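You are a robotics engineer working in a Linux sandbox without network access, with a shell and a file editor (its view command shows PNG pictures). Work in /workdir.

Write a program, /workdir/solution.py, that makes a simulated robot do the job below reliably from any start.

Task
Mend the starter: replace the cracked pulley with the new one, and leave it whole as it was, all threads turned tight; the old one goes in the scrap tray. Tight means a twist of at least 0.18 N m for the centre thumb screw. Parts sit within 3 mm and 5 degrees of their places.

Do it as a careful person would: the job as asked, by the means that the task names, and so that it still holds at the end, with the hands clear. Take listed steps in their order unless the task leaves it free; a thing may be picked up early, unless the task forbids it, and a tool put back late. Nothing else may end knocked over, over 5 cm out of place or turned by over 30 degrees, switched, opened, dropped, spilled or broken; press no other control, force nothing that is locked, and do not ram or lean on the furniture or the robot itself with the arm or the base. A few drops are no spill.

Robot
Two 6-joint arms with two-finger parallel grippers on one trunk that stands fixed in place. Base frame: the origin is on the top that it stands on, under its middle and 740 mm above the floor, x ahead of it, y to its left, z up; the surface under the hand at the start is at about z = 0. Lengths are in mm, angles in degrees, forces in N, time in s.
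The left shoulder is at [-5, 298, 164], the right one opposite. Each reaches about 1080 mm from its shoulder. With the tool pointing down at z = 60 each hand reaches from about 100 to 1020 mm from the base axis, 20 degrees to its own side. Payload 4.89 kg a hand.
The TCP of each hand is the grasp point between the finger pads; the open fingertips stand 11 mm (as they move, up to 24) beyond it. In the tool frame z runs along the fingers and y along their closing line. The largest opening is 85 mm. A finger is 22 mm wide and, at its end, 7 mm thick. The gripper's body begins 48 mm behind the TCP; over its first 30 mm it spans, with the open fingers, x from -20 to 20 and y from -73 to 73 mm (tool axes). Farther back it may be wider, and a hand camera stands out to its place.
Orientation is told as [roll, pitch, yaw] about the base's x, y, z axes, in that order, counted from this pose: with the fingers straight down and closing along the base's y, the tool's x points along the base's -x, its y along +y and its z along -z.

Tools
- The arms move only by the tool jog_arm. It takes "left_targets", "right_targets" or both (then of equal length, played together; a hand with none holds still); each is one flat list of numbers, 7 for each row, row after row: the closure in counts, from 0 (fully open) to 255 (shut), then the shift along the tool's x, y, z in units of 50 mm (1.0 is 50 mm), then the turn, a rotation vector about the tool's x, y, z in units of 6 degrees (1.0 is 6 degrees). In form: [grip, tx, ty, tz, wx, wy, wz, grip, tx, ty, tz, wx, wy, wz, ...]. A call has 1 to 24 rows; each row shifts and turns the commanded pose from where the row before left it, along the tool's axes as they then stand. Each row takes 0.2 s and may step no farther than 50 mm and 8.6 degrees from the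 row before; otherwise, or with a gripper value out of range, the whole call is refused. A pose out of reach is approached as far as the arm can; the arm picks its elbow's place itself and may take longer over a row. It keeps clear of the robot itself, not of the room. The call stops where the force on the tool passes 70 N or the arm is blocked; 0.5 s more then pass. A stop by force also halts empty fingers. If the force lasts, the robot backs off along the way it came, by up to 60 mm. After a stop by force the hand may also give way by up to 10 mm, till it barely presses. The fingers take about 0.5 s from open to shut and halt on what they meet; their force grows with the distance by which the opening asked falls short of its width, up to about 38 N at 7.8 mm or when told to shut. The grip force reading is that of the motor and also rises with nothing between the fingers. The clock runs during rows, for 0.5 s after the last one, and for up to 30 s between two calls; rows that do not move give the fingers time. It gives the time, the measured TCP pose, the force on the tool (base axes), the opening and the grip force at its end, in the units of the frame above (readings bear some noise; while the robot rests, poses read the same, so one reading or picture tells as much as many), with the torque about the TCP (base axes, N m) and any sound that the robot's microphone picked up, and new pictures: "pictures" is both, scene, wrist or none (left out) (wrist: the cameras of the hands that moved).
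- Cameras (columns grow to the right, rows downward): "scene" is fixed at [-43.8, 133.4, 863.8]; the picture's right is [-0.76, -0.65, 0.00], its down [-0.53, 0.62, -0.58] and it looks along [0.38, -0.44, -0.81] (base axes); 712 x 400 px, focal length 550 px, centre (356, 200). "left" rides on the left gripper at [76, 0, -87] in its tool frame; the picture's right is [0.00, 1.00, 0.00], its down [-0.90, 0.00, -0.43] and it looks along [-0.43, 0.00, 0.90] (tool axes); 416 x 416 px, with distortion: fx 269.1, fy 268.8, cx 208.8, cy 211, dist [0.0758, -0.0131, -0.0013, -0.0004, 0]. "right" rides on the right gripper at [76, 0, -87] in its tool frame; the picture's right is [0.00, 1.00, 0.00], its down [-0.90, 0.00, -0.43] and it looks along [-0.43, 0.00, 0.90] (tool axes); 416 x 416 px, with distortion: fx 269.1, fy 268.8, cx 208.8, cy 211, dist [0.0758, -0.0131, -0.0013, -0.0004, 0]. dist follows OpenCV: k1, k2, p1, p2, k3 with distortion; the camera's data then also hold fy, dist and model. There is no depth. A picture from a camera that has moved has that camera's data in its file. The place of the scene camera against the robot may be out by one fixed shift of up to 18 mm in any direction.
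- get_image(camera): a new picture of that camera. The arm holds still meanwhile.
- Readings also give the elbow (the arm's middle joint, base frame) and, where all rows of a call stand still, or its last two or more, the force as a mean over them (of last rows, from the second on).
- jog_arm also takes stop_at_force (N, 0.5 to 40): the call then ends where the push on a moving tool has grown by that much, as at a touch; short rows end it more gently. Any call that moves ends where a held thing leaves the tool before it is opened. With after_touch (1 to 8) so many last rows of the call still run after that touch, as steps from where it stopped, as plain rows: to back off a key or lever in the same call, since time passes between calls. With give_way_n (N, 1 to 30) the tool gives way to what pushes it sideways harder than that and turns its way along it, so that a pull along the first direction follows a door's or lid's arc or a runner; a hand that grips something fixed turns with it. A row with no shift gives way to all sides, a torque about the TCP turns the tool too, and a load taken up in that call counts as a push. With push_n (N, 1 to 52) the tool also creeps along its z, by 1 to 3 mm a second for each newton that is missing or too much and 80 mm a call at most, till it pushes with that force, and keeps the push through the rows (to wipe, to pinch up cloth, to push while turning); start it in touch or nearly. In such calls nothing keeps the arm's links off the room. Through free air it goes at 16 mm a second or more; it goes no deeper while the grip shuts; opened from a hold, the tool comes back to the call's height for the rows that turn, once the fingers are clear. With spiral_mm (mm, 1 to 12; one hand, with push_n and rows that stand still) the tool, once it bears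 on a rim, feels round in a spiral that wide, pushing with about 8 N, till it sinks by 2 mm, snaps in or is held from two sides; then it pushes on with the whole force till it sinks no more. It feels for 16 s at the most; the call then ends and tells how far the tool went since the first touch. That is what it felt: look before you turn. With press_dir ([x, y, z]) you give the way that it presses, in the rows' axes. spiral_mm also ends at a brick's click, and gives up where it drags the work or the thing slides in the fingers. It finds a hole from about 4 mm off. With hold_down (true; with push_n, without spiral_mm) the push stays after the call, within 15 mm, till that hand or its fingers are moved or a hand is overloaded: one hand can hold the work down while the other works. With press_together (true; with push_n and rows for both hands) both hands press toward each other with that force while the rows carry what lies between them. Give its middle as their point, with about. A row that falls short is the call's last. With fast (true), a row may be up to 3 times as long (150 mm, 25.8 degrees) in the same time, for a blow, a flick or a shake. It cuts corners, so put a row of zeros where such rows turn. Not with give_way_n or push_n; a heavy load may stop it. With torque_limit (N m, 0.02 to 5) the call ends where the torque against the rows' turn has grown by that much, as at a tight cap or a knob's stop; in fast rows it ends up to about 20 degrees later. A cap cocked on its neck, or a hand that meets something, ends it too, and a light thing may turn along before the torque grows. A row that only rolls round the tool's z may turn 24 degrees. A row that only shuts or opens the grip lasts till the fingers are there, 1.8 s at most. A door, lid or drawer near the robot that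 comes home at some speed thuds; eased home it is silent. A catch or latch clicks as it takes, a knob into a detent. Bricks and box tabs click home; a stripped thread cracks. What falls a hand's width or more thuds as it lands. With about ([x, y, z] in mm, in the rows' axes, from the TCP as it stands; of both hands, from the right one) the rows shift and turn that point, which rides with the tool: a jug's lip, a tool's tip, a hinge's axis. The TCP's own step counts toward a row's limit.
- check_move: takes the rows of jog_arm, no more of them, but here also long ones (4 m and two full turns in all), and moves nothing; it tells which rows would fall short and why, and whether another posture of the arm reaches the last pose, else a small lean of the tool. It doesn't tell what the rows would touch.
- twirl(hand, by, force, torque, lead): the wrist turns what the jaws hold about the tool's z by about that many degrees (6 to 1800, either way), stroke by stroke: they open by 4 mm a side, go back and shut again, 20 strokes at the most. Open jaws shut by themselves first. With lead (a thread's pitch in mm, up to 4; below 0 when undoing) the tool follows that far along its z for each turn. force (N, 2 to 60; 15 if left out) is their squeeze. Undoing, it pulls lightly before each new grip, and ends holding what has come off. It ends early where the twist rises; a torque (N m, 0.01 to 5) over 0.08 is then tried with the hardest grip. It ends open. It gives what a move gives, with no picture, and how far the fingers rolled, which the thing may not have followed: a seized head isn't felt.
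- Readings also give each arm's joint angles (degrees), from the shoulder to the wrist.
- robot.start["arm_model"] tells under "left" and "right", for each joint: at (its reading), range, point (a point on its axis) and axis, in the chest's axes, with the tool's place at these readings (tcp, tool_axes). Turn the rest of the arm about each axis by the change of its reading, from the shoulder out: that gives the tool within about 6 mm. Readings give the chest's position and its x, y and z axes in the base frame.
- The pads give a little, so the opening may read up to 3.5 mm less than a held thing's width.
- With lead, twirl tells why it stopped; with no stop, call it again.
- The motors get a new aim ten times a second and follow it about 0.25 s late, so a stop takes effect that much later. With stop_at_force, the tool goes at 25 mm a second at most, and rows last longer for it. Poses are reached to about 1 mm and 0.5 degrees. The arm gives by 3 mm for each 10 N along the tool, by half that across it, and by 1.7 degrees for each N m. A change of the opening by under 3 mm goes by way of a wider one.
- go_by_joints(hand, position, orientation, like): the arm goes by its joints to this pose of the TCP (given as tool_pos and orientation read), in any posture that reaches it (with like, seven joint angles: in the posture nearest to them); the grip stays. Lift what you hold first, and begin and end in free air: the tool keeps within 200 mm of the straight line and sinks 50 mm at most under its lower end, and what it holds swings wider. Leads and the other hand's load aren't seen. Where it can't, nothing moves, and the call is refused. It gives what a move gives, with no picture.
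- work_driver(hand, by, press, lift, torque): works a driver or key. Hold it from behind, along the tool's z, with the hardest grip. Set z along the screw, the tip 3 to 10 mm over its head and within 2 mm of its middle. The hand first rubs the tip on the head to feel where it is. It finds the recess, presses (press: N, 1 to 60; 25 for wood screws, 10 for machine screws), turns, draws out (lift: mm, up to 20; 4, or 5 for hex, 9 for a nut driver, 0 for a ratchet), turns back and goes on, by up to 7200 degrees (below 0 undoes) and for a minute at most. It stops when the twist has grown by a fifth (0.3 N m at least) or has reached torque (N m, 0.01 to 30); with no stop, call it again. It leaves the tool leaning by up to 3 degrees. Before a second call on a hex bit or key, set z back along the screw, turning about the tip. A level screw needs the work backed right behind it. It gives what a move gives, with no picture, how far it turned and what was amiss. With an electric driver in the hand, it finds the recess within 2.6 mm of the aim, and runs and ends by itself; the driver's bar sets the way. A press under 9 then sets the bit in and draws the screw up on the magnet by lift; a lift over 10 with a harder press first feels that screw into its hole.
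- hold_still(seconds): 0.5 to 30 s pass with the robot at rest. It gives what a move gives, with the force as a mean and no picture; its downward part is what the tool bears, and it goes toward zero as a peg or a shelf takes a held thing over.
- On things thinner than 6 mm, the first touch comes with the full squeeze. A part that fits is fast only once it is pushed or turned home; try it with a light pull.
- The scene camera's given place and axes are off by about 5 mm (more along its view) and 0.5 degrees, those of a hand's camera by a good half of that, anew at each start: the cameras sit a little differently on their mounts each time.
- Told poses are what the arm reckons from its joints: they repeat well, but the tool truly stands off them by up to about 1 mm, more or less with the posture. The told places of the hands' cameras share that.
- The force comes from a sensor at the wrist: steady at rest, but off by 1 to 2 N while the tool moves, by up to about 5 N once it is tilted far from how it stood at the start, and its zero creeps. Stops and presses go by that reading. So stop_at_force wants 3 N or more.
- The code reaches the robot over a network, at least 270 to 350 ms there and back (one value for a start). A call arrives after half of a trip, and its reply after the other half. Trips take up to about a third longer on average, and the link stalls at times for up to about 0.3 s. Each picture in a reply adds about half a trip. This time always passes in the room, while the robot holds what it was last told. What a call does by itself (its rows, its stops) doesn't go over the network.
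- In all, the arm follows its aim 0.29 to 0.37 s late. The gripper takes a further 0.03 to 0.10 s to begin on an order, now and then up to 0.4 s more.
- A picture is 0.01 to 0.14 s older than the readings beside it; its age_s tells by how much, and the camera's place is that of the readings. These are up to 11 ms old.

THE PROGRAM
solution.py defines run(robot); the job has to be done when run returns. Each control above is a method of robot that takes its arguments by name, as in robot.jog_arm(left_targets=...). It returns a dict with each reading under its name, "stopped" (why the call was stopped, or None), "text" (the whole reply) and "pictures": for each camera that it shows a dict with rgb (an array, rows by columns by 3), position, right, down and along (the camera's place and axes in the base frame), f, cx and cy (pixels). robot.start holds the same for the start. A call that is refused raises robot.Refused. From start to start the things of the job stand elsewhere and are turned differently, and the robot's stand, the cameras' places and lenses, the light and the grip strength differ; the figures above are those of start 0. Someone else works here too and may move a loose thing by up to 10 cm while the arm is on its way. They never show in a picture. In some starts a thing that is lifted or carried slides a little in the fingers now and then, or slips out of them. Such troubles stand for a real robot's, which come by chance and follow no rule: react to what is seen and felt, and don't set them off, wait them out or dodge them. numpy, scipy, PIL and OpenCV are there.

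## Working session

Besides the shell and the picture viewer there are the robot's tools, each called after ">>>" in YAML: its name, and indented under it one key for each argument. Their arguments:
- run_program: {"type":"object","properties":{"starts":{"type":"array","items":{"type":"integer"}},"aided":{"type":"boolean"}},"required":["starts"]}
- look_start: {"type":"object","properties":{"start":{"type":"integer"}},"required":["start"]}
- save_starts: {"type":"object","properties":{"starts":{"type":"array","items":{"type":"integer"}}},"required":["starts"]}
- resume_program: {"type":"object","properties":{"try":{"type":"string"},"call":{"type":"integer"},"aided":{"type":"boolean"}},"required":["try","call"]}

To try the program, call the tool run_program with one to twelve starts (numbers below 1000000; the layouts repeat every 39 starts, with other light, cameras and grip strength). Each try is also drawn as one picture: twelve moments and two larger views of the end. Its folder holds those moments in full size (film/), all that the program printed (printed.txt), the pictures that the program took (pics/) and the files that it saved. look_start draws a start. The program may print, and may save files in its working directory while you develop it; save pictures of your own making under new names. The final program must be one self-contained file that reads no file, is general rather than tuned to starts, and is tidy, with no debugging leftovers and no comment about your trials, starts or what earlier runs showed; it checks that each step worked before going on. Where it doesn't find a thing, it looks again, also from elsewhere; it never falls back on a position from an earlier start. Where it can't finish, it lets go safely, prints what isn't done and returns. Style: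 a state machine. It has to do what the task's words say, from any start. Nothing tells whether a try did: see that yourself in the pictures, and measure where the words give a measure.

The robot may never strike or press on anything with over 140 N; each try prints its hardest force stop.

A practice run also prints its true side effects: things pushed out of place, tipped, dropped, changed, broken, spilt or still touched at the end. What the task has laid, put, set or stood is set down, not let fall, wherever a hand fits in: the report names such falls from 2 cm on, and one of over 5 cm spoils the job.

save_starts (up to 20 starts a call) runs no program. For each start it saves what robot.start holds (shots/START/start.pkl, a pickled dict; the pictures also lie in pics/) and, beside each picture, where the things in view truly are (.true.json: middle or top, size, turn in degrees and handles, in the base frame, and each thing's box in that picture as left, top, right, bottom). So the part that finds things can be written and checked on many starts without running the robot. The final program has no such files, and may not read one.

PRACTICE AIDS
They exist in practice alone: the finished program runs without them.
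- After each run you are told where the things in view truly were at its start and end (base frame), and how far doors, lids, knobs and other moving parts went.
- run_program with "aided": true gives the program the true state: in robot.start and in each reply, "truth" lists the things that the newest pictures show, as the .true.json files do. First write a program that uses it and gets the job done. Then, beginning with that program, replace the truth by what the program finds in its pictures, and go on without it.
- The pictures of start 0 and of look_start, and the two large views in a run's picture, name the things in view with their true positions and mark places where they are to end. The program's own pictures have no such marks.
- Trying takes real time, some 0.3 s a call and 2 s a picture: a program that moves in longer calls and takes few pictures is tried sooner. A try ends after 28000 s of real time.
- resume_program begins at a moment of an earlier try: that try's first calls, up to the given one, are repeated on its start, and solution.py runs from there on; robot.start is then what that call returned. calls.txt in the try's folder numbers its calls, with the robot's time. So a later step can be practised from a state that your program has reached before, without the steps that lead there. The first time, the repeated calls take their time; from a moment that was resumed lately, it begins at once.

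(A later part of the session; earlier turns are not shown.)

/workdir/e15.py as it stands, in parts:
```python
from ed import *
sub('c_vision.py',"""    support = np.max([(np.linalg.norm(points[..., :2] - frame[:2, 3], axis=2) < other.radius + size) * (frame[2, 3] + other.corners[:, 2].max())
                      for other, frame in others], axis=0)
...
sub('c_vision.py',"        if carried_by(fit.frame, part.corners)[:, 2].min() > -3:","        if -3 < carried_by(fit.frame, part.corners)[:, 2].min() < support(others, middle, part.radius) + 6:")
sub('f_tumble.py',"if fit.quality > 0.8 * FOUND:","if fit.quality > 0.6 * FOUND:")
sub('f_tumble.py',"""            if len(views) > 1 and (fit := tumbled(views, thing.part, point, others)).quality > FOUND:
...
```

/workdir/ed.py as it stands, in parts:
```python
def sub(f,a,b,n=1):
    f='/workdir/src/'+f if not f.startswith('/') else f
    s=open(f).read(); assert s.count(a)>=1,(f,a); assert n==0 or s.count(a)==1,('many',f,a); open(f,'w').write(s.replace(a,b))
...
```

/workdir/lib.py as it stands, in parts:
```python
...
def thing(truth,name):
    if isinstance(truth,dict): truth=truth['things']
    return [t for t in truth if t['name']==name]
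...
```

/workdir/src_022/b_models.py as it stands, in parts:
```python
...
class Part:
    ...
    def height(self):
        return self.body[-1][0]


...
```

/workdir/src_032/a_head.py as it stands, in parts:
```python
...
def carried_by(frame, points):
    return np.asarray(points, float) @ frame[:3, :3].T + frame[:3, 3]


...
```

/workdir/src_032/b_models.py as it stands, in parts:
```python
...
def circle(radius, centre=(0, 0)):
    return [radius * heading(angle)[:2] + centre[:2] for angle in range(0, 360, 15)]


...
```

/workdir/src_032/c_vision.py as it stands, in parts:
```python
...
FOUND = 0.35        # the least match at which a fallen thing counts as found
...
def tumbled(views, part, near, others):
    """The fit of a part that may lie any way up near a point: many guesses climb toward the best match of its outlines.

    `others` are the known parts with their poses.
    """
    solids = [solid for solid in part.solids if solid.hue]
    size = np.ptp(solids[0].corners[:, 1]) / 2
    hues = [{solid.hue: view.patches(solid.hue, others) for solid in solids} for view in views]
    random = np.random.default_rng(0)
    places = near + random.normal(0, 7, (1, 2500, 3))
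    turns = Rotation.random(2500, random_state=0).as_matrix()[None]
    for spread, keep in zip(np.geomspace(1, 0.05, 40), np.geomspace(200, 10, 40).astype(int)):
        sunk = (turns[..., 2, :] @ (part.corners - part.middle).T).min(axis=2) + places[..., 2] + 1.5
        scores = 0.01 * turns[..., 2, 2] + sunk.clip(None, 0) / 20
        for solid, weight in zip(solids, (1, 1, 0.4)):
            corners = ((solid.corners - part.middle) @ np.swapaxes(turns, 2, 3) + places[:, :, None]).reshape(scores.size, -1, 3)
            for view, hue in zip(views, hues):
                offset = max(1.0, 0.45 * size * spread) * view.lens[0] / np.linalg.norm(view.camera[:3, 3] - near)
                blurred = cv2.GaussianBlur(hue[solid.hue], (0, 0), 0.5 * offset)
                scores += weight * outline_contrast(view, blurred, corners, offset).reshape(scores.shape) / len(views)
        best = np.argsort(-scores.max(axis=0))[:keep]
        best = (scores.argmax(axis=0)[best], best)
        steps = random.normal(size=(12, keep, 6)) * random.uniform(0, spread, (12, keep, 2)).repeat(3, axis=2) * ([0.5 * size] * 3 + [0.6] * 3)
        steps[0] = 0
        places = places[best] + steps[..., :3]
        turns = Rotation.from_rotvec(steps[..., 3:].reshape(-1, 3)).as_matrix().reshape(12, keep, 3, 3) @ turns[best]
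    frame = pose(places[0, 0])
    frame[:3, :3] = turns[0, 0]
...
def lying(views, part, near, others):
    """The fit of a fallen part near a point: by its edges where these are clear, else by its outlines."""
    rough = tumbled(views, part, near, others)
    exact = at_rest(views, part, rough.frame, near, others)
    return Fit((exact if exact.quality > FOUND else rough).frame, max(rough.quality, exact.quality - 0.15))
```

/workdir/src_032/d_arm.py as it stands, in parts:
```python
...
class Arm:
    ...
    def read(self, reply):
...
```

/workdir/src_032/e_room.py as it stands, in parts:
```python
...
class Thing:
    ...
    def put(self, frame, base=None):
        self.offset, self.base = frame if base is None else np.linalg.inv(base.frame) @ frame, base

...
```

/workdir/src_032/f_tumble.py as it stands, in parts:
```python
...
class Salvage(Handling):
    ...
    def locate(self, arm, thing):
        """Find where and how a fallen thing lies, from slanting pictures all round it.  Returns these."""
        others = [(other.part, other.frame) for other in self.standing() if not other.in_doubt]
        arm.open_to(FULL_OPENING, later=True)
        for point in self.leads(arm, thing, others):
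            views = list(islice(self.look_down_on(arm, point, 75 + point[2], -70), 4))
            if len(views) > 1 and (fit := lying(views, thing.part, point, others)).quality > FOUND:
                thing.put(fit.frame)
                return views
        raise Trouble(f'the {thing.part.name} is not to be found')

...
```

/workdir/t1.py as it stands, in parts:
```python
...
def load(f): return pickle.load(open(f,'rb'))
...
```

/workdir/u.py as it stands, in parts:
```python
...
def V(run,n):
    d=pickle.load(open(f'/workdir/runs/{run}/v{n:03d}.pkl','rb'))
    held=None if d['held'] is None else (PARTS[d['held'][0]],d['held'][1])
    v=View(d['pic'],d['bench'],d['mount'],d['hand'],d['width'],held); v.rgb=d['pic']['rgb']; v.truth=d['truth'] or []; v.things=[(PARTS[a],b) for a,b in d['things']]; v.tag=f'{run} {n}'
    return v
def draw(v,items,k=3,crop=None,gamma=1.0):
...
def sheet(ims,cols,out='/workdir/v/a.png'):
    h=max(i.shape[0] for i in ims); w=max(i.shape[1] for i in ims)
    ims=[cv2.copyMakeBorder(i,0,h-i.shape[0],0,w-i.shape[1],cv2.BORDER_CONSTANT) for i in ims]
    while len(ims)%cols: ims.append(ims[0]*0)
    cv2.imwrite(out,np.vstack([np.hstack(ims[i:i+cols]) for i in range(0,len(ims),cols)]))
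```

```bash
cd /workdir; grep -h "TUMBLE" runs/0{23,26,27,28,29,30,31,32}_start*/log.txt 2>/dev/null | grep -E "pulley|plate" | awk '{print}' | cut -c1-200 | sed 's/  */ /g' | grep "ERR" | head -120
```

```text
 702.5 TUMBLE friction_plate 65 68 270.0 -346.0 23.0 q0.50 [ 267.3 -350.6 31.7] tilt 18 ERR [ 1.3 0.4 -0.3] {'centre': [266.0, -351.0, 32.0], 'tilt': 12}
 702.5 TUMBLE friction_plate 65 68 338.0 -210.0 11.0 q0.20 [ 337.1 -221.6 22.7] tilt 57 ERR [ 71.1 129.4 -9.3] {'centre': [266.0, -351.0, 32.0], 'tilt': 12}
 702.5 TUMBLE friction_plate 65 68 162.0 -230.0 35.0 q0.08 [ 151.7 -225.9 18.8] tilt 46 ERR [-114.3 125.1 -13.2] {'centre': [266.0, -351.0, 32.0], 'tilt': 12}
 702.5 TUMBLE friction_plate 65 68 270.0 -462.0 11.0 q0.16 [ 258.4 -442.5 26.3] tilt 97 ERR [ -7.6 -91.5 -5.7] {'centre': [266.0, -351.0, 32.0], 'tilt': 12}
 702.5 TUMBLE friction_plate 65 68 258.0 -390.0 5.0 q0.48 [ 267.2 -351. 32.4] tilt 24 ERR [1.2 0. 0.4] {'centre': [266.0, -351.0, 32.0], 'tilt': 12}
 702.5 TUMBLE friction_plate 65 68 306.0 -242.0 65.0 q0.21 [ 334.6 -226.7 30.2] tilt 56 ERR [ 68.6 124.3 -1.8] {'centre': [266.0, -351.0, 32.0], 'tilt': 12}
 728.2 TUMBLE friction_plate 69 72 267.0 -350.0 34.0 q0.53 [ 266.3 -350.1 33.3] tilt 12 ERR [0.3 0.9 1.3] {'centre': [266.0, -351.0, 32.0], 'tilt': 12}
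 770.4 TUMBLE friction_plate 73 76 270.0 -230.0 11.0 q0.59 [ 270.9 -229.7 6.5] tilt 0 ERR [ 0.9 1.3 -0.5] {'centre': [270.0, -231.0, 7.0], 'tilt': 0}
 836.0 TUMBLE new_pulley 82 85 167.0 -206.0 5.0 q0.66 [ 173.4 -209.3 18.7] tilt 0 ERR [-0.6 0.7 2.7] {'centre': [174.0, -210.0, 16.0], 'tilt': 0}
 836.0 TUMBLE new_pulley 82 85 235.0 -214.0 5.0 q0.66 [ 173.4 -208.8 18.9] tilt 0 ERR [-0.6 1.2 2.9] {'centre': [174.0, -210.0, 16.0], 'tilt': 0}
 836.0 TUMBLE new_pulley 83 85 255.0 -378.0 5.0 q0.14 [ 254.9 -367.8 51. ] tilt 64 ERR [ 80.9 -157.8 35. ] {'centre': [174.0, -210.0, 16.0], 'tilt': 0}
 836.0 TUMBLE new_pulley 82 85 191.0 -270.0 5.0 q0.66 [ 173.4 -209. 19.3] tilt 0 ERR [-0.6 1. 3.3] {'centre': [174.0, -210.0, 16.0], 'tilt': 0}
 836.0 TUMBLE new_pulley 82 85 207.0 -150.0 5.0 q0.66 [ 173.3 -208.9 18.9] tilt 0 ERR [-0.7 1.1 2.9] {'centre': [174.0, -210.0, 16.0], 'tilt': 0}
 861.0 TUMBLE new_pulley 86 89 173.0 -209.0 10.0 q0.47 [ 173.5 -211.1 18.6] tilt 0 ERR [-0.5 -1.1 2.6] {'centre': [174.0, -210.0, 16.0], 'tilt': 0}
 908.9 TUMBLE new_pulley 90 93 65.0 -181.0 9.0 q0.51 [ 63.3 -180.4 17.9] tilt 0 ERR [-1.7 -1.4 1.9] {'centre': [65.0, -179.0, 16.0], 'tilt': 0}
 240.3 TUMBLE new_pulley 21 24 228.0 -206.0 29.0 q0.69 [ 230.3 -194.1 32.8] tilt 19 ERR [-0.7 0.9 2.8] {'centre': [231.0, -195.0, 30.0], 'tilt': 18}
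 240.3 TUMBLE new_pulley 21 24 404.0 -282.0 23.0 q0.20 [ 405.3 -241.9 51.1] tilt 83 ERR [174.3 -46.9 21.1] {'centre': [231.0, -195.0, 30.0], 'tilt': 18}
 240.3 TUMBLE new_pulley 22 24 396.0 -214.0 65.0 q0.28 [ 405.7 -242.4 51.8] tilt 84 ERR [174.7 -47.4 21.8] {'centre': [231.0, -195.0, 30.0], 'tilt': 18}
 240.3 TUMBLE new_pulley 21 24 268.0 -262.0 5.0 q0.69 [ 231.1 -194.2 32.5] tilt 19 ERR [0.1 0.8 2.5] {'centre': [231.0, -195.0, 30.0], 'tilt': 18}
 240.3 TUMBLE new_pulley 21 24 260.0 -146.0 5.0 q0.69 [ 231.5 -194. 32.8] tilt 19 ERR [0.5 1. 2.8] {'centre': [231.0, -195.0, 30.0], 'tilt': 18}
 240.3 TUMBLE new_pulley 21 24 168.0 -238.0 5.0 q0.68 [ 231.2 -194.3 32.8] tilt 18 ERR [0.2 0.7 2.8] {'centre': [231.0, -195.0, 30.0], 'tilt': 18}
 264.2 TUMBLE new_pulley 25 28 232.0 -197.0 24.0 q0.60 [ 231.3 -194.8 32. ] tilt 18 ERR [0.3 0.2 2. ] {'centre': [231.0, -195.0, 30.0], 'tilt': 18}
 321.2 TUMBLE new_pulley 29 32 405.0 30.0 8.0 q0.53 [405.2 30.3 17.7] tilt 0 ERR [0.2 0.3 1.7] {'centre': [405.0, 30.0, 16.0], 'tilt': 0}
 195.8 TUMBLE friction_plate 14 17 312.0 -362.0 41.0 q0.66 [ 311.6 -355.8 48.8] tilt 0 ERR [-0.4 0.2 1.8] {'centre': [312.0, -356.0, 47.0], 'tilt': 0}
 195.8 TUMBLE friction_plate 14 17 276.0 -390.0 5.0 q0.61 [ 311.7 -355.7 48.6] tilt 0 ERR [-0.3 0.3 1.6] {'centre': [312.0, -356.0, 47.0], 'tilt': 0}
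 195.8 TUMBLE friction_plate 14 17 396.0 -206.0 5.0 q0.10 [ 381.3 -225. 28.9] tilt 57 ERR [ 69.3 131. -18.1] {'centre': [312.0, -356.0, 47.0], 'tilt': 0}
 195.8 TUMBLE friction_plate 14 17 356.0 -350.0 5.0 q0.62 [ 311.7 -355.8 48.5] tilt 0 ERR [-0.3 0.2 1.5] {'centre': [312.0, -356.0, 47.0], 'tilt': 0}
 195.8 TUMBLE friction_plate 14 17 324.0 -406.0 5.0 q0.60 [ 311.8 -355.7 48.6] tilt 0 ERR [-0.2 0.3 1.6] {'centre': [312.0, -356.0, 47.0], 'tilt': 0}
 195.8 TUMBLE friction_plate 14 17 324.0 -318.0 5.0 q0.62 [ 311.7 -355.9 48.5] tilt 0 ERR [-0.3 0.1 1.5] {'centre': [312.0, -356.0, 47.0], 'tilt': 0}
 223.0 TUMBLE friction_plate 18 21 312.0 -356.0 51.0 q0.61 [ 311.8 -355.3 47. ] tilt 0 ERR [-0.2 0.7 0. ] {'centre': [312.0, -356.0, 47.0], 'tilt': 0}
 268.0 TUMBLE friction_plate 22 25 300.0 -215.0 10.0 q0.65 [ 298.6 -215.7 8. ] tilt 0 ERR [-1.4 0.3 1. ] {'centre': [300.0, -216.0, 7.0], 'tilt': 0}
 257.9 TUMBLE cracked_pulley 18 21 228.0 -195.0 29.0 q0.71 [ 235.1 -175.7 27.8] tilt 14 ERR [ 0.1 0.3 -0.2] {'centre': [235.0, -176.0, 28.0], 'tilt': 15}
 257.9 TUMBLE cracked_pulley 18 21 260.0 -135.0 5.0 q0.69 [ 235.1 -175.6 28.1] tilt 15 ERR [0.1 0.4 0.1] {'centre': [235.0, -176.0, 28.0], 'tilt': 15}
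 257.9 TUMBLE cracked_pulley 18 21 388.0 -279.0 41.0 q0.15 [ 380.3 -251.9 78.8] tilt 102 ERR [145.3 -75.9 50.8] {'centre': [235.0, -176.0, 28.0], 'tilt': 15}
 257.9 TUMBLE cracked_pulley 18 21 296.0 -195.0 5.0 q0.68 [ 235.2 -175.7 27.7] tilt 15 ERR [ 0.2 0.3 -0.3] {'centre': [235.0, -176.0, 28.0], 'tilt': 15}
 257.9 TUMBLE cracked_pulley 18 21 192.0 -135.0 5.0 q0.69 [ 235.1 -175.7 27.8] tilt 14 ERR [ 0.1 0.3 -0.2] {'centre': [235.0, -176.0, 28.0], 'tilt': 15}
 278.0 TUMBLE cracked_pulley 22 25 236.0 -178.0 19.0 q0.65 [ 235.1 -175.9 28.4] tilt 15 ERR [0.1 0.1 0.4] {'centre': [235.0, -176.0, 28.0], 'tilt': 15}
 318.6 TUMBLE cracked_pulley 26 29 240.0 -115.0 8.0 q0.72 [ 240.1 -115.1 16.8] tilt 0 ERR [ 0.1 -0.1 0.8] {'centre': [240.0, -115.0, 16.0], 'tilt': 0}
 358.2 TUMBLE new_pulley 32 35 195.0 -344.0 35.0 q0.71 [ 193. -334.7 36.3] tilt 24 ERR [-1. 2.3 5.3] {'centre': [194.0, -337.0, 31.0], 'tilt': 20}
 358.2 TUMBLE new_pulley 33 35 355.0 -328.0 53.0 q0.25 [ 336.2 -309. 46.2] tilt 105 ERR [142.2 28. 15.2] {'centre': [194.0, -337.0, 31.0], 'tilt': 20}
 358.2 TUMBLE new_pulley 32 35 219.0 -408.0 5.0 q0.68 [ 193.1 -334.8 36.3] tilt 24 ERR [-0.9 2.2 5.3] {'centre': [194.0, -337.0, 31.0], 'tilt': 20}
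 358.2 TUMBLE new_pulley 34 35 355.0 -240.0 35.0 q0.32 [ 339.5 -249.9 52.1] tilt 87 ERR [145.5 87.1 21.1] {'centre': [194.0, -337.0, 31.0], 'tilt': 20}
 358.2 TUMBLE new_pulley 32 35 127.0 -348.0 5.0 q0.67 [ 193.1 -335. 36.2] tilt 23 ERR [-0.9 2. 5.2] {'centre': [194.0, -337.0, 31.0], 'tilt': 20}
 358.2 TUMBLE new_pulley 34 35 355.0 -396.0 47.0 q0.33 [ 383. -405.6 49.1] tilt 85 ERR [189. -68.6 18.1] {'centre': [194.0, -337.0, 31.0], 'tilt': 20}
 381.6 TUMBLE new_pulley 36 39 195.0 -338.0 28.0 q0.53 [ 192.3 -335.6 36.3] tilt 22 ERR [-1.7 1.4 5.3] {'centre': [194.0, -337.0, 31.0], 'tilt': 20}
 405.8 TUMBLE new_pulley 40 43 194.0 -339.0 28.0 q0.57 [ 192.9 -335.5 37.4] tilt 22 ERR [-1.1 1.5 6.4] {'centre': [194.0, -337.0, 31.0], 'tilt': 20}
 439.6 TUMBLE new_pulley 44 47 195.0 -338.0 29.0 q0.65 [ 196.7 -336.7 32.7] tilt 18 ERR [-0.3 -0.7 1.7] {'centre': [197.0, -336.0, 31.0], 'tilt': 20}
 216.9 TUMBLE cracked_pulley 18 21 320.0 -277.0 29.0 q0.55 [ 320.5 -256.2 37.6] tilt 9 ERR [ 1.5 -0.2 2.6] {'centre': [319.0, -256.0, 35.0], 'tilt': 7}
 216.9 TUMBLE cracked_pulley 18 21 316.0 -209.0 5.0 q0.52 [ 319.9 -256. 37.2] tilt 9 ERR [ 0.9 -0. 2.2] {'centre': [319.0, -256.0, 35.0], 'tilt': 7}
 216.9 TUMBLE cracked_pulley 18 21 256.0 -253.0 5.0 q0.51 [ 319.2 -257.2 37.3] tilt 0 ERR [ 0.2 -1.2 2.3] {'centre': [319.0, -256.0, 35.0], 'tilt': 7}
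 216.9 TUMBLE cracked_pulley 18 21 380.0 -245.0 5.0 q0.51 [ 319.7 -255.9 36.7] tilt 9 ERR [0.7 0.1 1.7] {'centre': [319.0, -256.0, 35.0], 'tilt': 7}
 241.5 TUMBLE cracked_pulley 22 25 320.0 -257.0 28.0 q0.58 [ 317.9 -257.4 36. ] tilt 0 ERR [-1.1 -1.4 1. ] {'centre': [319.0, -256.0, 35.0], 'tilt': 7}
 281.9 TUMBLE cracked_pulley 26 29 355.0 -66.0 9.0 q0.71 [355.3 -64.1 17. ] tilt 0 ERR [-0.7 -0.1 1. ] {'centre': [356.0, -64.0, 16.0], 'tilt': 0}
 189.6 TUMBLE friction_plate 14 17 324.0 -255.0 5.0 q0.51 [ 326.4 -252.4 7.2] tilt 0 ERR [0.4 2.6 0.2] {'centre': [326.0, -255.0, 7.0], 'tilt': 0}
 189.6 TUMBLE friction_plate 17 17 288.0 -411.0 59.0 q0.39 [ 283. -418.7 61.9] tilt 73 ERR [ -43. -163.7 54.9] {'centre': [326.0, -255.0, 7.0], 'tilt': 0}
 206.4 TUMBLE friction_plate 18 21 326.0 -252.0 10.0 q0.68 [ 324.9 -253.7 7.7] tilt 0 ERR [-1.1 1.3 0.7] {'centre': [326.0, -255.0, 7.0], 'tilt': 0}
 248.5 TUMBLE friction_plate 22 25 300.0 -215.0 10.0 q0.68 [ 299.7 -215.1 7.7] tilt 0 ERR [-1.3 0.9 0.7] {'centre': [301.0, -216.0, 7.0], 'tilt': 0}
 287.9 TUMBLE cracked_pulley 28 31 319.0 -233.0 11.0 q0.66 [ 316.3 -247.4 27.5] tilt 0 ERR [-0.7 1.6 1.5] {'centre': [317.0, -249.0, 26.0], 'tilt': 9}
 287.9 TUMBLE cracked_pulley 28 31 315.0 -301.0 5.0 q0.65 [ 316.2 -247.1 27.8] tilt 0 ERR [-0.8 1.9 1.8] {'centre': [317.0, -249.0, 26.0], 'tilt': 9}
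 287.9 TUMBLE cracked_pulley 28 31 255.0 -257.0 5.0 q0.66 [ 316.5 -247. 27.7] tilt 0 ERR [-0.5 2. 1.7] {'centre': [317.0, -249.0, 26.0], 'tilt': 9}
 287.9 TUMBLE cracked_pulley 28 31 379.0 -269.0 5.0 q0.65 [ 316.5 -246.9 27.7] tilt 0 ERR [-0.5 2.1 1.7] {'centre': [317.0, -249.0, 26.0], 'tilt': 9}
 308.9 TUMBLE cracked_pulley 32 35 316.0 -247.0 18.0 q0.68 [ 316.2 -246.9 27. ] tilt 0 ERR [-0.8 2.1 1. ] {'centre': [317.0, -249.0, 26.0], 'tilt': 9}
 351.9 TUMBLE cracked_pulley 36 39 320.0 -80.0 7.0 q0.70 [320.6 -81.4 16. ] tilt 0 ERR [-0.4 0.6 0. ] {'centre': [321.0, -82.0, 16.0], 'tilt': 0}
 614.9 TUMBLE cracked_pulley 48 51 296.0 -193.0 23.0 q0.61 [ 299.9 -171.8 30.8] tilt 19 ERR [0.9 1.2 1.8] {'centre': [299.0, -173.0, 29.0], 'tilt': 17}
 614.9 TUMBLE cracked_pulley 48 51 320.0 -129.0 5.0 q0.59 [ 299.7 -171.9 30.3] tilt 18 ERR [0.7 1.1 1.3] {'centre': [299.0, -173.0, 29.0], 'tilt': 17}
 614.9 TUMBLE cracked_pulley 48 51 252.0 -141.0 5.0 q0.58 [ 299.3 -172. 30.9] tilt 18 ERR [0.3 1. 1.9] {'centre': [299.0, -173.0, 29.0], 'tilt': 17}
 614.9 TUMBLE cracked_pulley 48 51 364.0 -181.0 5.0 q0.59 [ 300.1 -171.8 30.2] tilt 18 ERR [1.1 1.2 1.2] {'centre': [299.0, -173.0, 29.0], 'tilt': 17}
 640.9 TUMBLE cracked_pulley 52 55 300.0 -175.0 22.0 q0.65 [ 298.4 -172.5 30.1] tilt 18 ERR [-0.6 0.5 1.1] {'centre': [299.0, -173.0, 29.0], 'tilt': 17}
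 690.6 TUMBLE cracked_pulley 56 59 291.0 -105.0 7.0 q0.74 [ 290.8 -105.1 17.2] tilt 0 ERR [-0.2 -0.1 1.2] {'centre': [291.0, -105.0, 16.0], 'tilt': 0}
 730.5 TUMBLE new_pulley 62 65 204.0 -34.0 5.0 q0.68 [215.1 -36.2 21.1] tilt 0 ERR [0.1 0.8 5.1] {'centre': [215.0, -37.0, 16.0], 'tilt': 0}
 730.5 TUMBLE new_pulley 63 65 304.0 -250.0 5.0 q0.12 [ 319. -273.2 36.5] tilt 20 ERR [ 104. -236.2 20.5] {'centre': [215.0, -37.0, 16.0], 'tilt': 0}
 730.5 TUMBLE new_pulley 62 65 272.0 -38.0 5.0 q0.67 [215.3 -36.1 20.8] tilt 0 ERR [0.3 0.9 4.8] {'centre': [215.0, -37.0, 16.0], 'tilt': 0}
 730.5 TUMBLE new_pulley 62 65 228.0 -98.0 5.0 q0.67 [215.2 -36.1 21.1] tilt 0 ERR [0.2 0.9 5.1] {'centre': [215.0, -37.0, 16.0], 'tilt': 0}
 753.9 TUMBLE new_pulley 66 69 215.0 -36.0 12.0 q0.53 [214.2 -39. 18.5] tilt 0 ERR [-0.8 -2. 2.5] {'centre': [215.0, -37.0, 16.0], 'tilt': 0}
 800.2 TUMBLE new_pulley 70 73 200.0 -5.0 9.0 q0.55 [200.5 -3.2 17.9] tilt 0 ERR [ 0.5 -0.2 1.9] {'centre': [200.0, -3.0, 16.0], 'tilt': 0}
1324.9 TUMBLE friction_plate 120 123 341.0 -234.0 53.0 q0.65 [ 340.6 -236. 35.3] tilt 0 ERR [1.6 2. 1.3] {'centre': [339.0, -238.0, 34.0], 'tilt': 12}
1324.9 TUMBLE friction_plate 120 123 353.0 -278.0 5.0 q0.59 [ 340.5 -236. 35.5] tilt 0 ERR [1.5 2. 1.5] {'centre': [339.0, -238.0, 34.0], 'tilt': 12}
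1324.9 TUMBLE friction_plate 121 123 301.0 -326.0 29.0 q0.26 [ 295.5 -347.5 34.3] tilt 89 ERR [ -43.5 -109.5 0.3] {'centre': [339.0, -238.0, 34.0], 'tilt': 12}
1324.9 TUMBLE friction_plate 120 123 309.0 -266.0 5.0 q0.59 [ 340.5 -236. 35.4] tilt 0 ERR [1.5 2. 1.4] {'centre': [339.0, -238.0, 34.0], 'tilt': 12}
1348.9 TUMBLE friction_plate 124 127 341.0 -236.0 38.0 q0.67 [ 340. -237.5 34.4] tilt 9 ERR [1. 0.5 0.4] {'centre': [339.0, -238.0, 34.0], 'tilt': 12}
1395.3 TUMBLE friction_plate 128 131 146.0 -195.0 10.0 q0.71 [ 145.8 -194.7 7.6] tilt 0 ERR [0.8 0.3 0.6] {'centre': [145.0, -195.0, 7.0], 'tilt': 0}
 372.7 TUMBLE cracked_pulley 31 34 434.0 -302.0 5.0 q0.61 [ 426.1 -317.3 18.5] tilt 0 ERR [-1.9 0.7 1.5] {'centre': [428.0, -318.0, 17.0], 'tilt': 2}
 372.7 TUMBLE cracked_pulley 31 34 402.0 -362.0 5.0 q0.62 [ 426.7 -317.5 17.6] tilt 0 ERR [-1.3 0.5 0.6] {'centre': [428.0, -318.0, 17.0], 'tilt': 2}
 372.7 TUMBLE cracked_pulley 31 34 366.0 -302.0 5.0 q0.62 [ 426.5 -317.7 17.8] tilt 0 ERR [-1.5 0.3 0.8] {'centre': [428.0, -318.0, 17.0], 'tilt': 2}
 372.7 TUMBLE cracked_pulley 31 34 470.0 -362.0 5.0 q0.60 [ 426.2 -317.3 18.6] tilt 0 ERR [-1.8 0.7 1.6] {'centre': [428.0, -318.0, 17.0], 'tilt': 2}
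 399.2 TUMBLE cracked_pulley 35 38 426.0 -318.0 8.0 q0.64 [ 426. -317.7 18.2] tilt 0 ERR [-2. 0.3 1.2] {'centre': [428.0, -318.0, 17.0], 'tilt': 2}
 443.9 TUMBLE cracked_pulley 39 42 445.0 -310.0 9.0 q0.68 [ 445.4 -310.3 15.8] tilt 0 ERR [-0.6 -0.3 -0.2] {'centre': [446.0, -310.0, 16.0], 'tilt': 0}
 493.7 TUMBLE new_pulley 46 49 301.0 -209.0 5.0 q0.62 [ 303.6 -203.5 20.4] tilt 0 ERR [-1.4 -0.5 4.4] {'centre': [305.0, -203.0, 16.0], 'tilt': 0}
 493.7 TUMBLE new_pulley 49 49 465.0 -313.0 59.0 q0.70 [ 496.9 -340. 57. ] tilt 45 ERR [ 191.9 -137. 41. ] {'centre': [305.0, -203.0, 16.0], 'tilt': 0}
 493.7 TUMBLE new_pulley 47 49 297.0 -329.0 41.0 q0.16 [ 309.2 -330.5 48.3] tilt 49 ERR [ 4.2 -127.5 32.3] {'centre': [305.0, -203.0, 16.0], 'tilt': 0}
 493.7 TUMBLE new_pulley 46 49 333.0 -149.0 5.0 q0.62 [ 303.1 -203. 20.1] tilt 0 ERR [-1.9 -0. 4.1] {'centre': [305.0, -203.0, 16.0], 'tilt': 0}
 493.7 TUMBLE new_pulley 48 49 129.0 -257.0 29.0 q0.06 [ 116.2 -258.2 61.8] tilt 83 ERR [-188.8 -55.2 45.8] {'centre': [305.0, -203.0, 16.0], 'tilt': 0}
 509.4 TUMBLE new_pulley 50 51 491.0 -342.0 50.0 q0.44 [ 515.3 -317.9 46.2] tilt 48 ERR [ 210.3 -114.9 30.2] {'centre': [305.0, -203.0, 16.0], 'tilt': 0}
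 517.5 TUMBLE new_pulley 52 53 508.0 -318.0 40.0 q0.41 [ 501.4 -340.8 63.6] tilt 53 ERR [ 196.4 -137.8 47.6] {'centre': [305.0, -203.0, 16.0], 'tilt': 0}
 542.9 TUMBLE new_pulley 54 55 516.0 -291.0 53.0 q0.37 [ 502.1 -309.7 37.6] tilt 122 ERR [ 197.1 -106.7 21.6] {'centre': [305.0, -203.0, 16.0], 'tilt': 0}
 542.9 TUMBLE new_pulley 54 55 516.0 -363.0 35.0 q0.33 [ 518.2 -393.8 47.2] tilt 57 ERR [ 213.2 -190.8 31.2] {'centre': [305.0, -203.0, 16.0], 'tilt': 0}
 542.9 TUMBLE new_pulley 55 55 512.0 -431.0 29.0 q0.42 [ 526.3 -396. 41.8] tilt 35 ERR [ 221.3 -193. 25.8] {'centre': [305.0, -203.0, 16.0], 'tilt': 0}
 556.6 TUMBLE new_pulley 57 58 510.0 -310.0 43.0 q0.45 [ 513.8 -339.6 52.4] tilt 58 ERR [ 208.8 -136.6 36.4] {'centre': [305.0, -203.0, 16.0], 'tilt': 0}
 565.3 TUMBLE new_pulley 59 60 506.0 -340.0 47.0 q0.42 [ 498.4 -322.8 38. ] tilt 125 ERR [ 193.4 -119.8 22. ] {'centre': [305.0, -203.0, 16.0], 'tilt': 0}
 597.5 TUMBLE new_pulley 61 62 506.0 -323.0 44.0 q0.43 [ 495.4 -320.5 71.5] tilt 52 ERR [ 190.4 -117.5 55.5] {'centre': [305.0, -203.0, 16.0], 'tilt': 0}
 622.3 TUMBLE new_pulley 63 64 510.0 -310.0 41.0 q0.27 [ 543.4 -252.5 48.8] tilt 0 ERR [238.4 -49.5 32.8] {'centre': [305.0, -203.0, 16.0], 'tilt': 0}
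 622.3 TUMBLE new_pulley 63 64 502.0 -378.0 59.0 q0.33 [ 519. -350.5 47.8] tilt 59 ERR [ 214. -147.5 31.8] {'centre': [305.0, -203.0, 16.0], 'tilt': 0}
 622.3 TUMBLE new_pulley 64 64 510.0 -242.0 29.0 q0.30 [ 531.4 -259.7 62.1] tilt 11 ERR [226.4 -56.7 46.1] {'centre': [305.0, -203.0, 16.0], 'tilt': 0}
 632.8 TUMBLE new_pulley 65 66 511.0 -351.0 43.0 q0.44 [ 506.6 -350.9 61.4] tilt 58 ERR [ 201.6 -147.9 45.4] {'centre': [305.0, -203.0, 16.0], 'tilt': 0}
 187.7 TUMBLE friction_plate 14 17 312.0 -256.0 5.0 q0.51 [ 306.7 -257.2 5.5] tilt 0 ERR [ 0.7 0.8 -1.5] {'centre': [306.0, -258.0, 7.0], 'tilt': 0}
 187.7 TUMBLE friction_plate 14 17 284.0 -412.0 23.0 q0.14 [ 278.4 -419.2 31.4] tilt 71 ERR [ -27.6 -161.2 24.4] {'centre': [306.0, -258.0, 7.0], 'tilt': 0}
 187.7 TUMBLE friction_plate 14 17 276.0 -284.0 65.0 q0.56 [ 307. -257.5 5.6] tilt 0 ERR [ 1. 0.5 -1.4] {'centre': [306.0, -258.0, 7.0], 'tilt': 0}
 187.7 TUMBLE friction_plate 14 17 384.0 -204.0 5.0 q0.11 [ 362.7 -191.7 22.2] tilt 61 ERR [56.7 66.3 15.2] {'centre': [306.0, -258.0, 7.0], 'tilt': 0}
 212.3 TUMBLE friction_plate 18 21 307.0 -257.0 8.0 q0.65 [ 305.9 -257.6 8. ] tilt 0 ERR [-0.1 0.4 1. ] {'centre': [306.0, -258.0, 7.0], 'tilt': 0}
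 260.0 TUMBLE friction_plate 22 25 301.0 -216.0 11.0 q0.68 [ 299.8 -215.8 7.2] tilt 0 ERR [-0.2 -0.8 0.2] {'centre': [300.0, -215.0, 7.0], 'tilt': 0}
 299.5 TUMBLE cracked_pulley 28 31 322.0 -339.0 17.0 q0.79 [ 312.4 -356.8 31.2] tilt 0 ERR [-0.6 0.2 3.2] {'centre': [313.0, -357.0, 28.0], 'tilt': 0}
 299.5 TUMBLE cracked_pulley 28 31 290.0 -399.0 5.0 q0.78 [ 312.3 -356.9 30.9] tilt 0 ERR [-0.7 0.1 2.9] {'centre': [313.0, -357.0, 28.0], 'tilt': 0}
 299.5 TUMBLE cracked_pulley 28 31 254.0 -339.0 5.0 q0.78 [ 312.3 -356.7 31. ] tilt 0 ERR [-0.7 0.3 3. ] {'centre': [313.0, -357.0, 28.0], 'tilt': 0}
 299.5 TUMBLE cracked_pulley 28 31 358.0 -399.0 5.0 q0.77 [ 312.3 -357. 30.7] tilt 0 ERR [-0.7 0. 2.7] {'centre': [313.0, -357.0, 28.0], 'tilt': 0}
 321.7 TUMBLE cracked_pulley 32 35 312.0 -357.0 22.0 q0.81 [ 312.6 -356.9 31. ] tilt 0 ERR [-0.4 0.1 3. ] {'centre': [313.0, -357.0, 28.0], 'tilt': 0}
 363.8 TUMBLE cracked_pulley 36 39 180.0 -205.0 9.0 q0.71 [ 179.4 -205.7 16.6] tilt 0 ERR [-0.6 -0.7 0.6] {'centre': [180.0, -205.0, 16.0], 'tilt': 0}
 401.3 TUMBLE cracked_pulley 42 45 217.0 -161.0 5.0 q0.79 [ 216.1 -172.7 16. ] tilt 0 ERR [0.1 0.3 0. ] {'centre': [216.0, -173.0, 16.0], 'tilt': 0}
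 401.3 TUMBLE cracked_pulley 42 45 217.0 -229.0 5.0 q0.78 [ 216. -173. 16.] tilt 0 ERR [-0. 0. -0.] {'centre': [216.0, -173.0, 16.0], 'tilt': 0}
 401.3 TUMBLE cracked_pulley 42 45 157.0 -193.0 5.0 q0.79 [ 216.1 -172.7 16.2] tilt 0 ERR [0.1 0.3 0.2] {'centre': [216.0, -173.0, 16.0], 'tilt': 0}
 401.3 TUMBLE cracked_pulley 42 45 277.0 -193.0 5.0 q0.78 [ 215.9 -172.7 16. ] tilt 0 ERR [-0.1 0.3 0. ] {'centre': [216.0, -173.0, 16.0], 'tilt': 0}
```

```bash
cd /workdir; cat ed.py; python - <<'E'
from ed import sub
sub('c_vision.py',"reshape(scores.shape) / len(views)","reshape(scores.shape) / max(len(views), 3)")
sub('c_vision.py',"""    `others` are the known parts with their poses.
""","""    `others` are the known parts with their poses.  A match in fewer than three pictures counts for less.
""")
sub('f_tumble.py',"""            if len(views) > 1 and (fit := lying(views, thing.part, point, others)).quality > FOUND:
                thing.put(fit.frame)
                return views
""","""            if len(views) > 1 and (fit := lying(views, thing.part, point, others)).quality > FOUND \\
                    and self.room.height[self.room.cell(carried_by(fit.frame, thing.part.middle))] < 80:
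                thing.put(fit.frame)
                return views
""")
E
cat > x4.py <<'E'
import pickle,numpy as np,glob,re
np.set_printoptions(linewidth=250)
b,h=pickle.load(open('runs/032_start53/room.pkl','rb'))
def cell(x,y): return int(round((x-250+600)/5)),int(round((y+250+600)/5))
for p in [(515,-318),(501,-341),(497,-340),(305,-203),(314,-370),(445,-310)]: print(p,h[cell(*p)])
# heights at all true places of fallen things
for f in sorted(glob.glob('runs/03[0-2]_start*/log.txt')):
    b,h=pickle.load(open(f.replace('log.txt','room.pkl'),'rb'))
    P={m for m in re.findall(r"TUMBLE.*'centre': \[(\S+), (\S+),",open(f).read())}
    print(f,[int(h[cell(float(x),float(y))]) for x,y in P])
E
python x4.py; time python sc5.py far
```

```text
def sub(f,a,b,n=1):
    f='/workdir/src/'+f if not f.startswith('/') else f
    s=open(f).read(); assert s.count(a)>=1,(f,a); assert n==0 or s.count(a)==1,('many',f,a); open(f,'w').write(s.replace(a,b))
def cut(f,a,b,new):
    f='/workdir/src/'+f
    s=open(f).read(); i=s.index(a); j=s.index(b,i) if b else len(s); open(f,'w').write(s[:i]+new+s[j:])
(515, -318) 0.0
(501, -341) 0.0
(497, -340) 0.0
(305, -203) 0.0
(314, -370) 0.0
(445, -310) 0.0
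runs/031_start39/log.txt [0, 0, 0]
runs/031_start42/log.txt [0, 0, 0, 0, 0, 0, 0, 0, 0]
runs/031_start46/log.txt [0, 0, 0, 0, 0, 0, 0, 0]
runs/031_start52/log.txt [0]
runs/031_start56/log.txt [0]
runs/031_start60/log.txt [0, 0, 0, 0, 0, 0, 0, 0]
runs/032_start40/log.txt [0, 0, 0, 0, 0, 0]
runs/032_start41/log.txt [0, 0]
runs/032_start44/log.txt [0, 0, 0, 0, 0, 0, 0, 0, 0, 0, 0, 0, 0, 0, 0, 0, 0]
runs/032_start53/log.txt [0, 0, 0, 0, 0]
runs/032_start58/log.txt [0, 0, 0, 0, 0, 0, 0, 0, 0, 0, 0, 0]
runs/032_start66/log.txt [0, 0, 0, 0, 0, 0, 0, 0, 0, 0, 0, 0]
023_start0    14 T  0 z16 far n10 [0.84 1] 0.25 0.22 0.21 0.19 0.18 0.17 0.11 0.10 0.10
026_start0    14 T 64 z 9 far n10 [0.79 8] 0.29 0.27 0.21 0.21 0.19 0.16 0.15 0.15 0.11
026_start0    27 T  0 z16 far n10 [0.85 1] 0.25 0.24 0.23 0.21 0.17 0.15 0.13 0.12 0.09
026_start13   14 T180 z19 far n10 [0.79 6] [0.70 7] 0.22 0.21 0.16 0.15 0.15 0.12 0.12 0.11
026_start17   14 T 90 z13 far n10 [0.48 10] 0.20 0.19 0.18 0.18 0.16 0.16 0.13 0.12 0.11
026_start2    14 T  0 z36 far n10 [0.84 0] 0.23 0.21 0.19 0.18 0.18 0.15 0.12 0.12 0.12
026_start2    31 T  0 z16 far n10 [0.85 0] 0.47 0.46 0.27 0.26 0.23 0.21 0.16 0.16 0.15
026_start21   14 T  0 z56 far n10 [0.68 1] 0.23 0.20 0.19 0.19 0.17 0.12 0.12 0.12 0.09
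026_start26   14 T 90 z13 far n10 [0.65 9] 0.18 0.16 0.16 0.16 0.14 0.14 0.14 0.12 0.11
026_start26   39 T180 z16 far n10 [0.83 1] 0.38 0.32 0.20 0.16 0.13 0.12 0.10 0.10 0.10
026_start7    14 T 83 z32 far n10 [0.60 10] 0.28 0.16 0.15 0.14 0.13 0.13 0.10 0.10 0.10
026_start7    35 T180 z16 far n10 [0.79 1] 0.41 0.36 0.25 0.24 0.24 0.20 0.17 0.10 0.10
026_start8    14 T  0 z36 far n10 [0.84 1] 0.23 0.20 0.19 0.18 0.16 0.12 0.10 0.10 0.09
027_start0    14 T  0 z16 far n10 [0.69 1] 0.26 0.22 0.18 0.17 0.16 0.13 0.10 0.10 0.10
027_start0    38 T  0 z16 far n10 [0.85 1] 0.54 0.25 0.14 0.12 0.12 0.11 0.11 0.11 0.10
027_start13   14 T  0 z19 far n10 0.20 0.18 0.16 [0.16 6] 0.15 0.14 0.13 0.11 0.11 0.11
027_start13  109 T180 z16 far n10 [0.79 0] 0.32 0.29 0.26 0.15 0.14 0.12 0.12 0.12 0.11
027_start13  117 T180 z16 far n10 [0.86 1] 0.34 0.17 0.16 0.15 0.14 0.14 0.13 0.13 0.11
027_start17   14 T 67 z10 far n10 [0.71 9] 0.28 0.21 0.19 0.18 0.18 0.18 0.15 0.12 0.11
027_start17   27 T  0 z16 far n10 [0.85 0] 0.34 0.28 0.27 0.24 0.19 0.17 0.14 0.12 0.11
027_start21   22 T180 z16 far n10 [0.84 1] 0.39 0.27 0.23 0.21 0.18 0.18 0.13 0.12 0.09
027_start21   39 T  0 z16 far n10 [0.85 1] 0.42 0.33 0.28 0.25 0.24 0.18 0.16 0.15 0.11
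027_start21   54 T180 z16 far n10 [0.68 0] 0.35 0.29 0.25 0.22 0.21 0.15 0.14 0.13 0.10
027_start26   14 T  0 z16 far n10 [0.74 0] 0.31 0.30 0.23 0.21 0.13 0.13 0.13 0.12 0.11
027_start26   27 T  0 z16 far n10 [0.84 0] 0.38 0.29 0.27 0.20 0.14 0.14 0.12 0.11 0.10
027_start3    14 T180 z16 far n10 [0.79 1] 0.29 0.29 0.24 0.23 0.23 0.19 0.18 0.16 0.13
027_start7    14 T 64 z12 far n10 [0.47 8] [0.35 8] 0.27 0.20 0.19 0.19 0.16 0.11 0.10 0.09
027_start8    14 T180 z16 far n10 [0.79 0] 0.37 0.27 0.27 0.24 0.20 0.20 0.18 0.13 0.11
027_start8    35 T 58 z28 far n10 [0.51 8] 0.40 0.18 0.17 0.16 0.16 0.15 0.13 0.13 0.13
real	7m23.811s
user	13m10.745s
sys	0m42.284s
```

```bash
cd /workdir; cat > x5.py <<'E'
from u import *
ims=[draw(V('032_start53',n),[],k=1) for n in (46,49,50,51,52,53)]
b,h=pickle.load(open('runs/032_start53/room.pkl','rb'))
im=cv2.applyColorMap((h/285*255).astype(np.uint8)[::-1,::-1],cv2.COLORMAP_JET); im=cv2.resize(im,(416,416),interpolation=cv2.INTER_NEAREST)
def px(x,y): return int((240-(y+850)/5)*416/241),int((240-(x+350)/5)*416/241)
cv2.circle(im,px(515,-318),3,(255,255,255),-1); cv2.circle(im,px(305,-203),3,(0,255,255),-1)
sheet(ims+[im],4)
print([(t['name'],t.get('centre'),t.get('size'),t.get('yaw')) for t in V('032_start53',50).truth])
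E
python x5.py
```

```text
[('recoil starter housing', [305.0, -370.0, 24.0], [137.0, 136.0, 42.0], -90.0), ('new pulley', [305.0, -203.0, 16.0], [96.0, 96.0, 32.0], -122.0), ('starter pawl', [465.0, -311.0, 27.0], [26.0, 15.0, 10.0], -69.0), ('starter pawl', [427.0, -309.0, 27.0], [26.0, 15.0, 10.0], 109.0), ('friction plate', [425.0, -81.0, 7.0], [50.0, 50.0, 14.0], -90.0), ('centre thumb screw', [395.0, -179.0, 24.0], [26.0, 26.0, 31.0], 112.0), ('cracked pulley', [446.0, -310.0, 16.0], [96.0, 96.0, 32.0], -71.0), ('scrap', None, [144.0, 144.0], -90.0), ('screw stand', [395.0, -180.0, 10.0], [60.0, 44.0, 20.0], -90.0), ('leaflet', [625.0, -391.0, 133.0], [420.0, 193.0, 265.0], -90.0), ('scrap tray', [310.0, -590.0, 14.0], [150.0, 150.0, 28.0], -90.0), ('case thumb nut', [429.0, 25.0, 8.0], [22.0, 22.0, 16.0], -90.0), ('case thumb nut', [367.0, 25.0, 8.0], [22.0, 22.0, 16.0], -90.0), ('case thumb nut', [305.0, 25.0, 8.0], [22.0, 22.0, 16.0], -90.0)]
```

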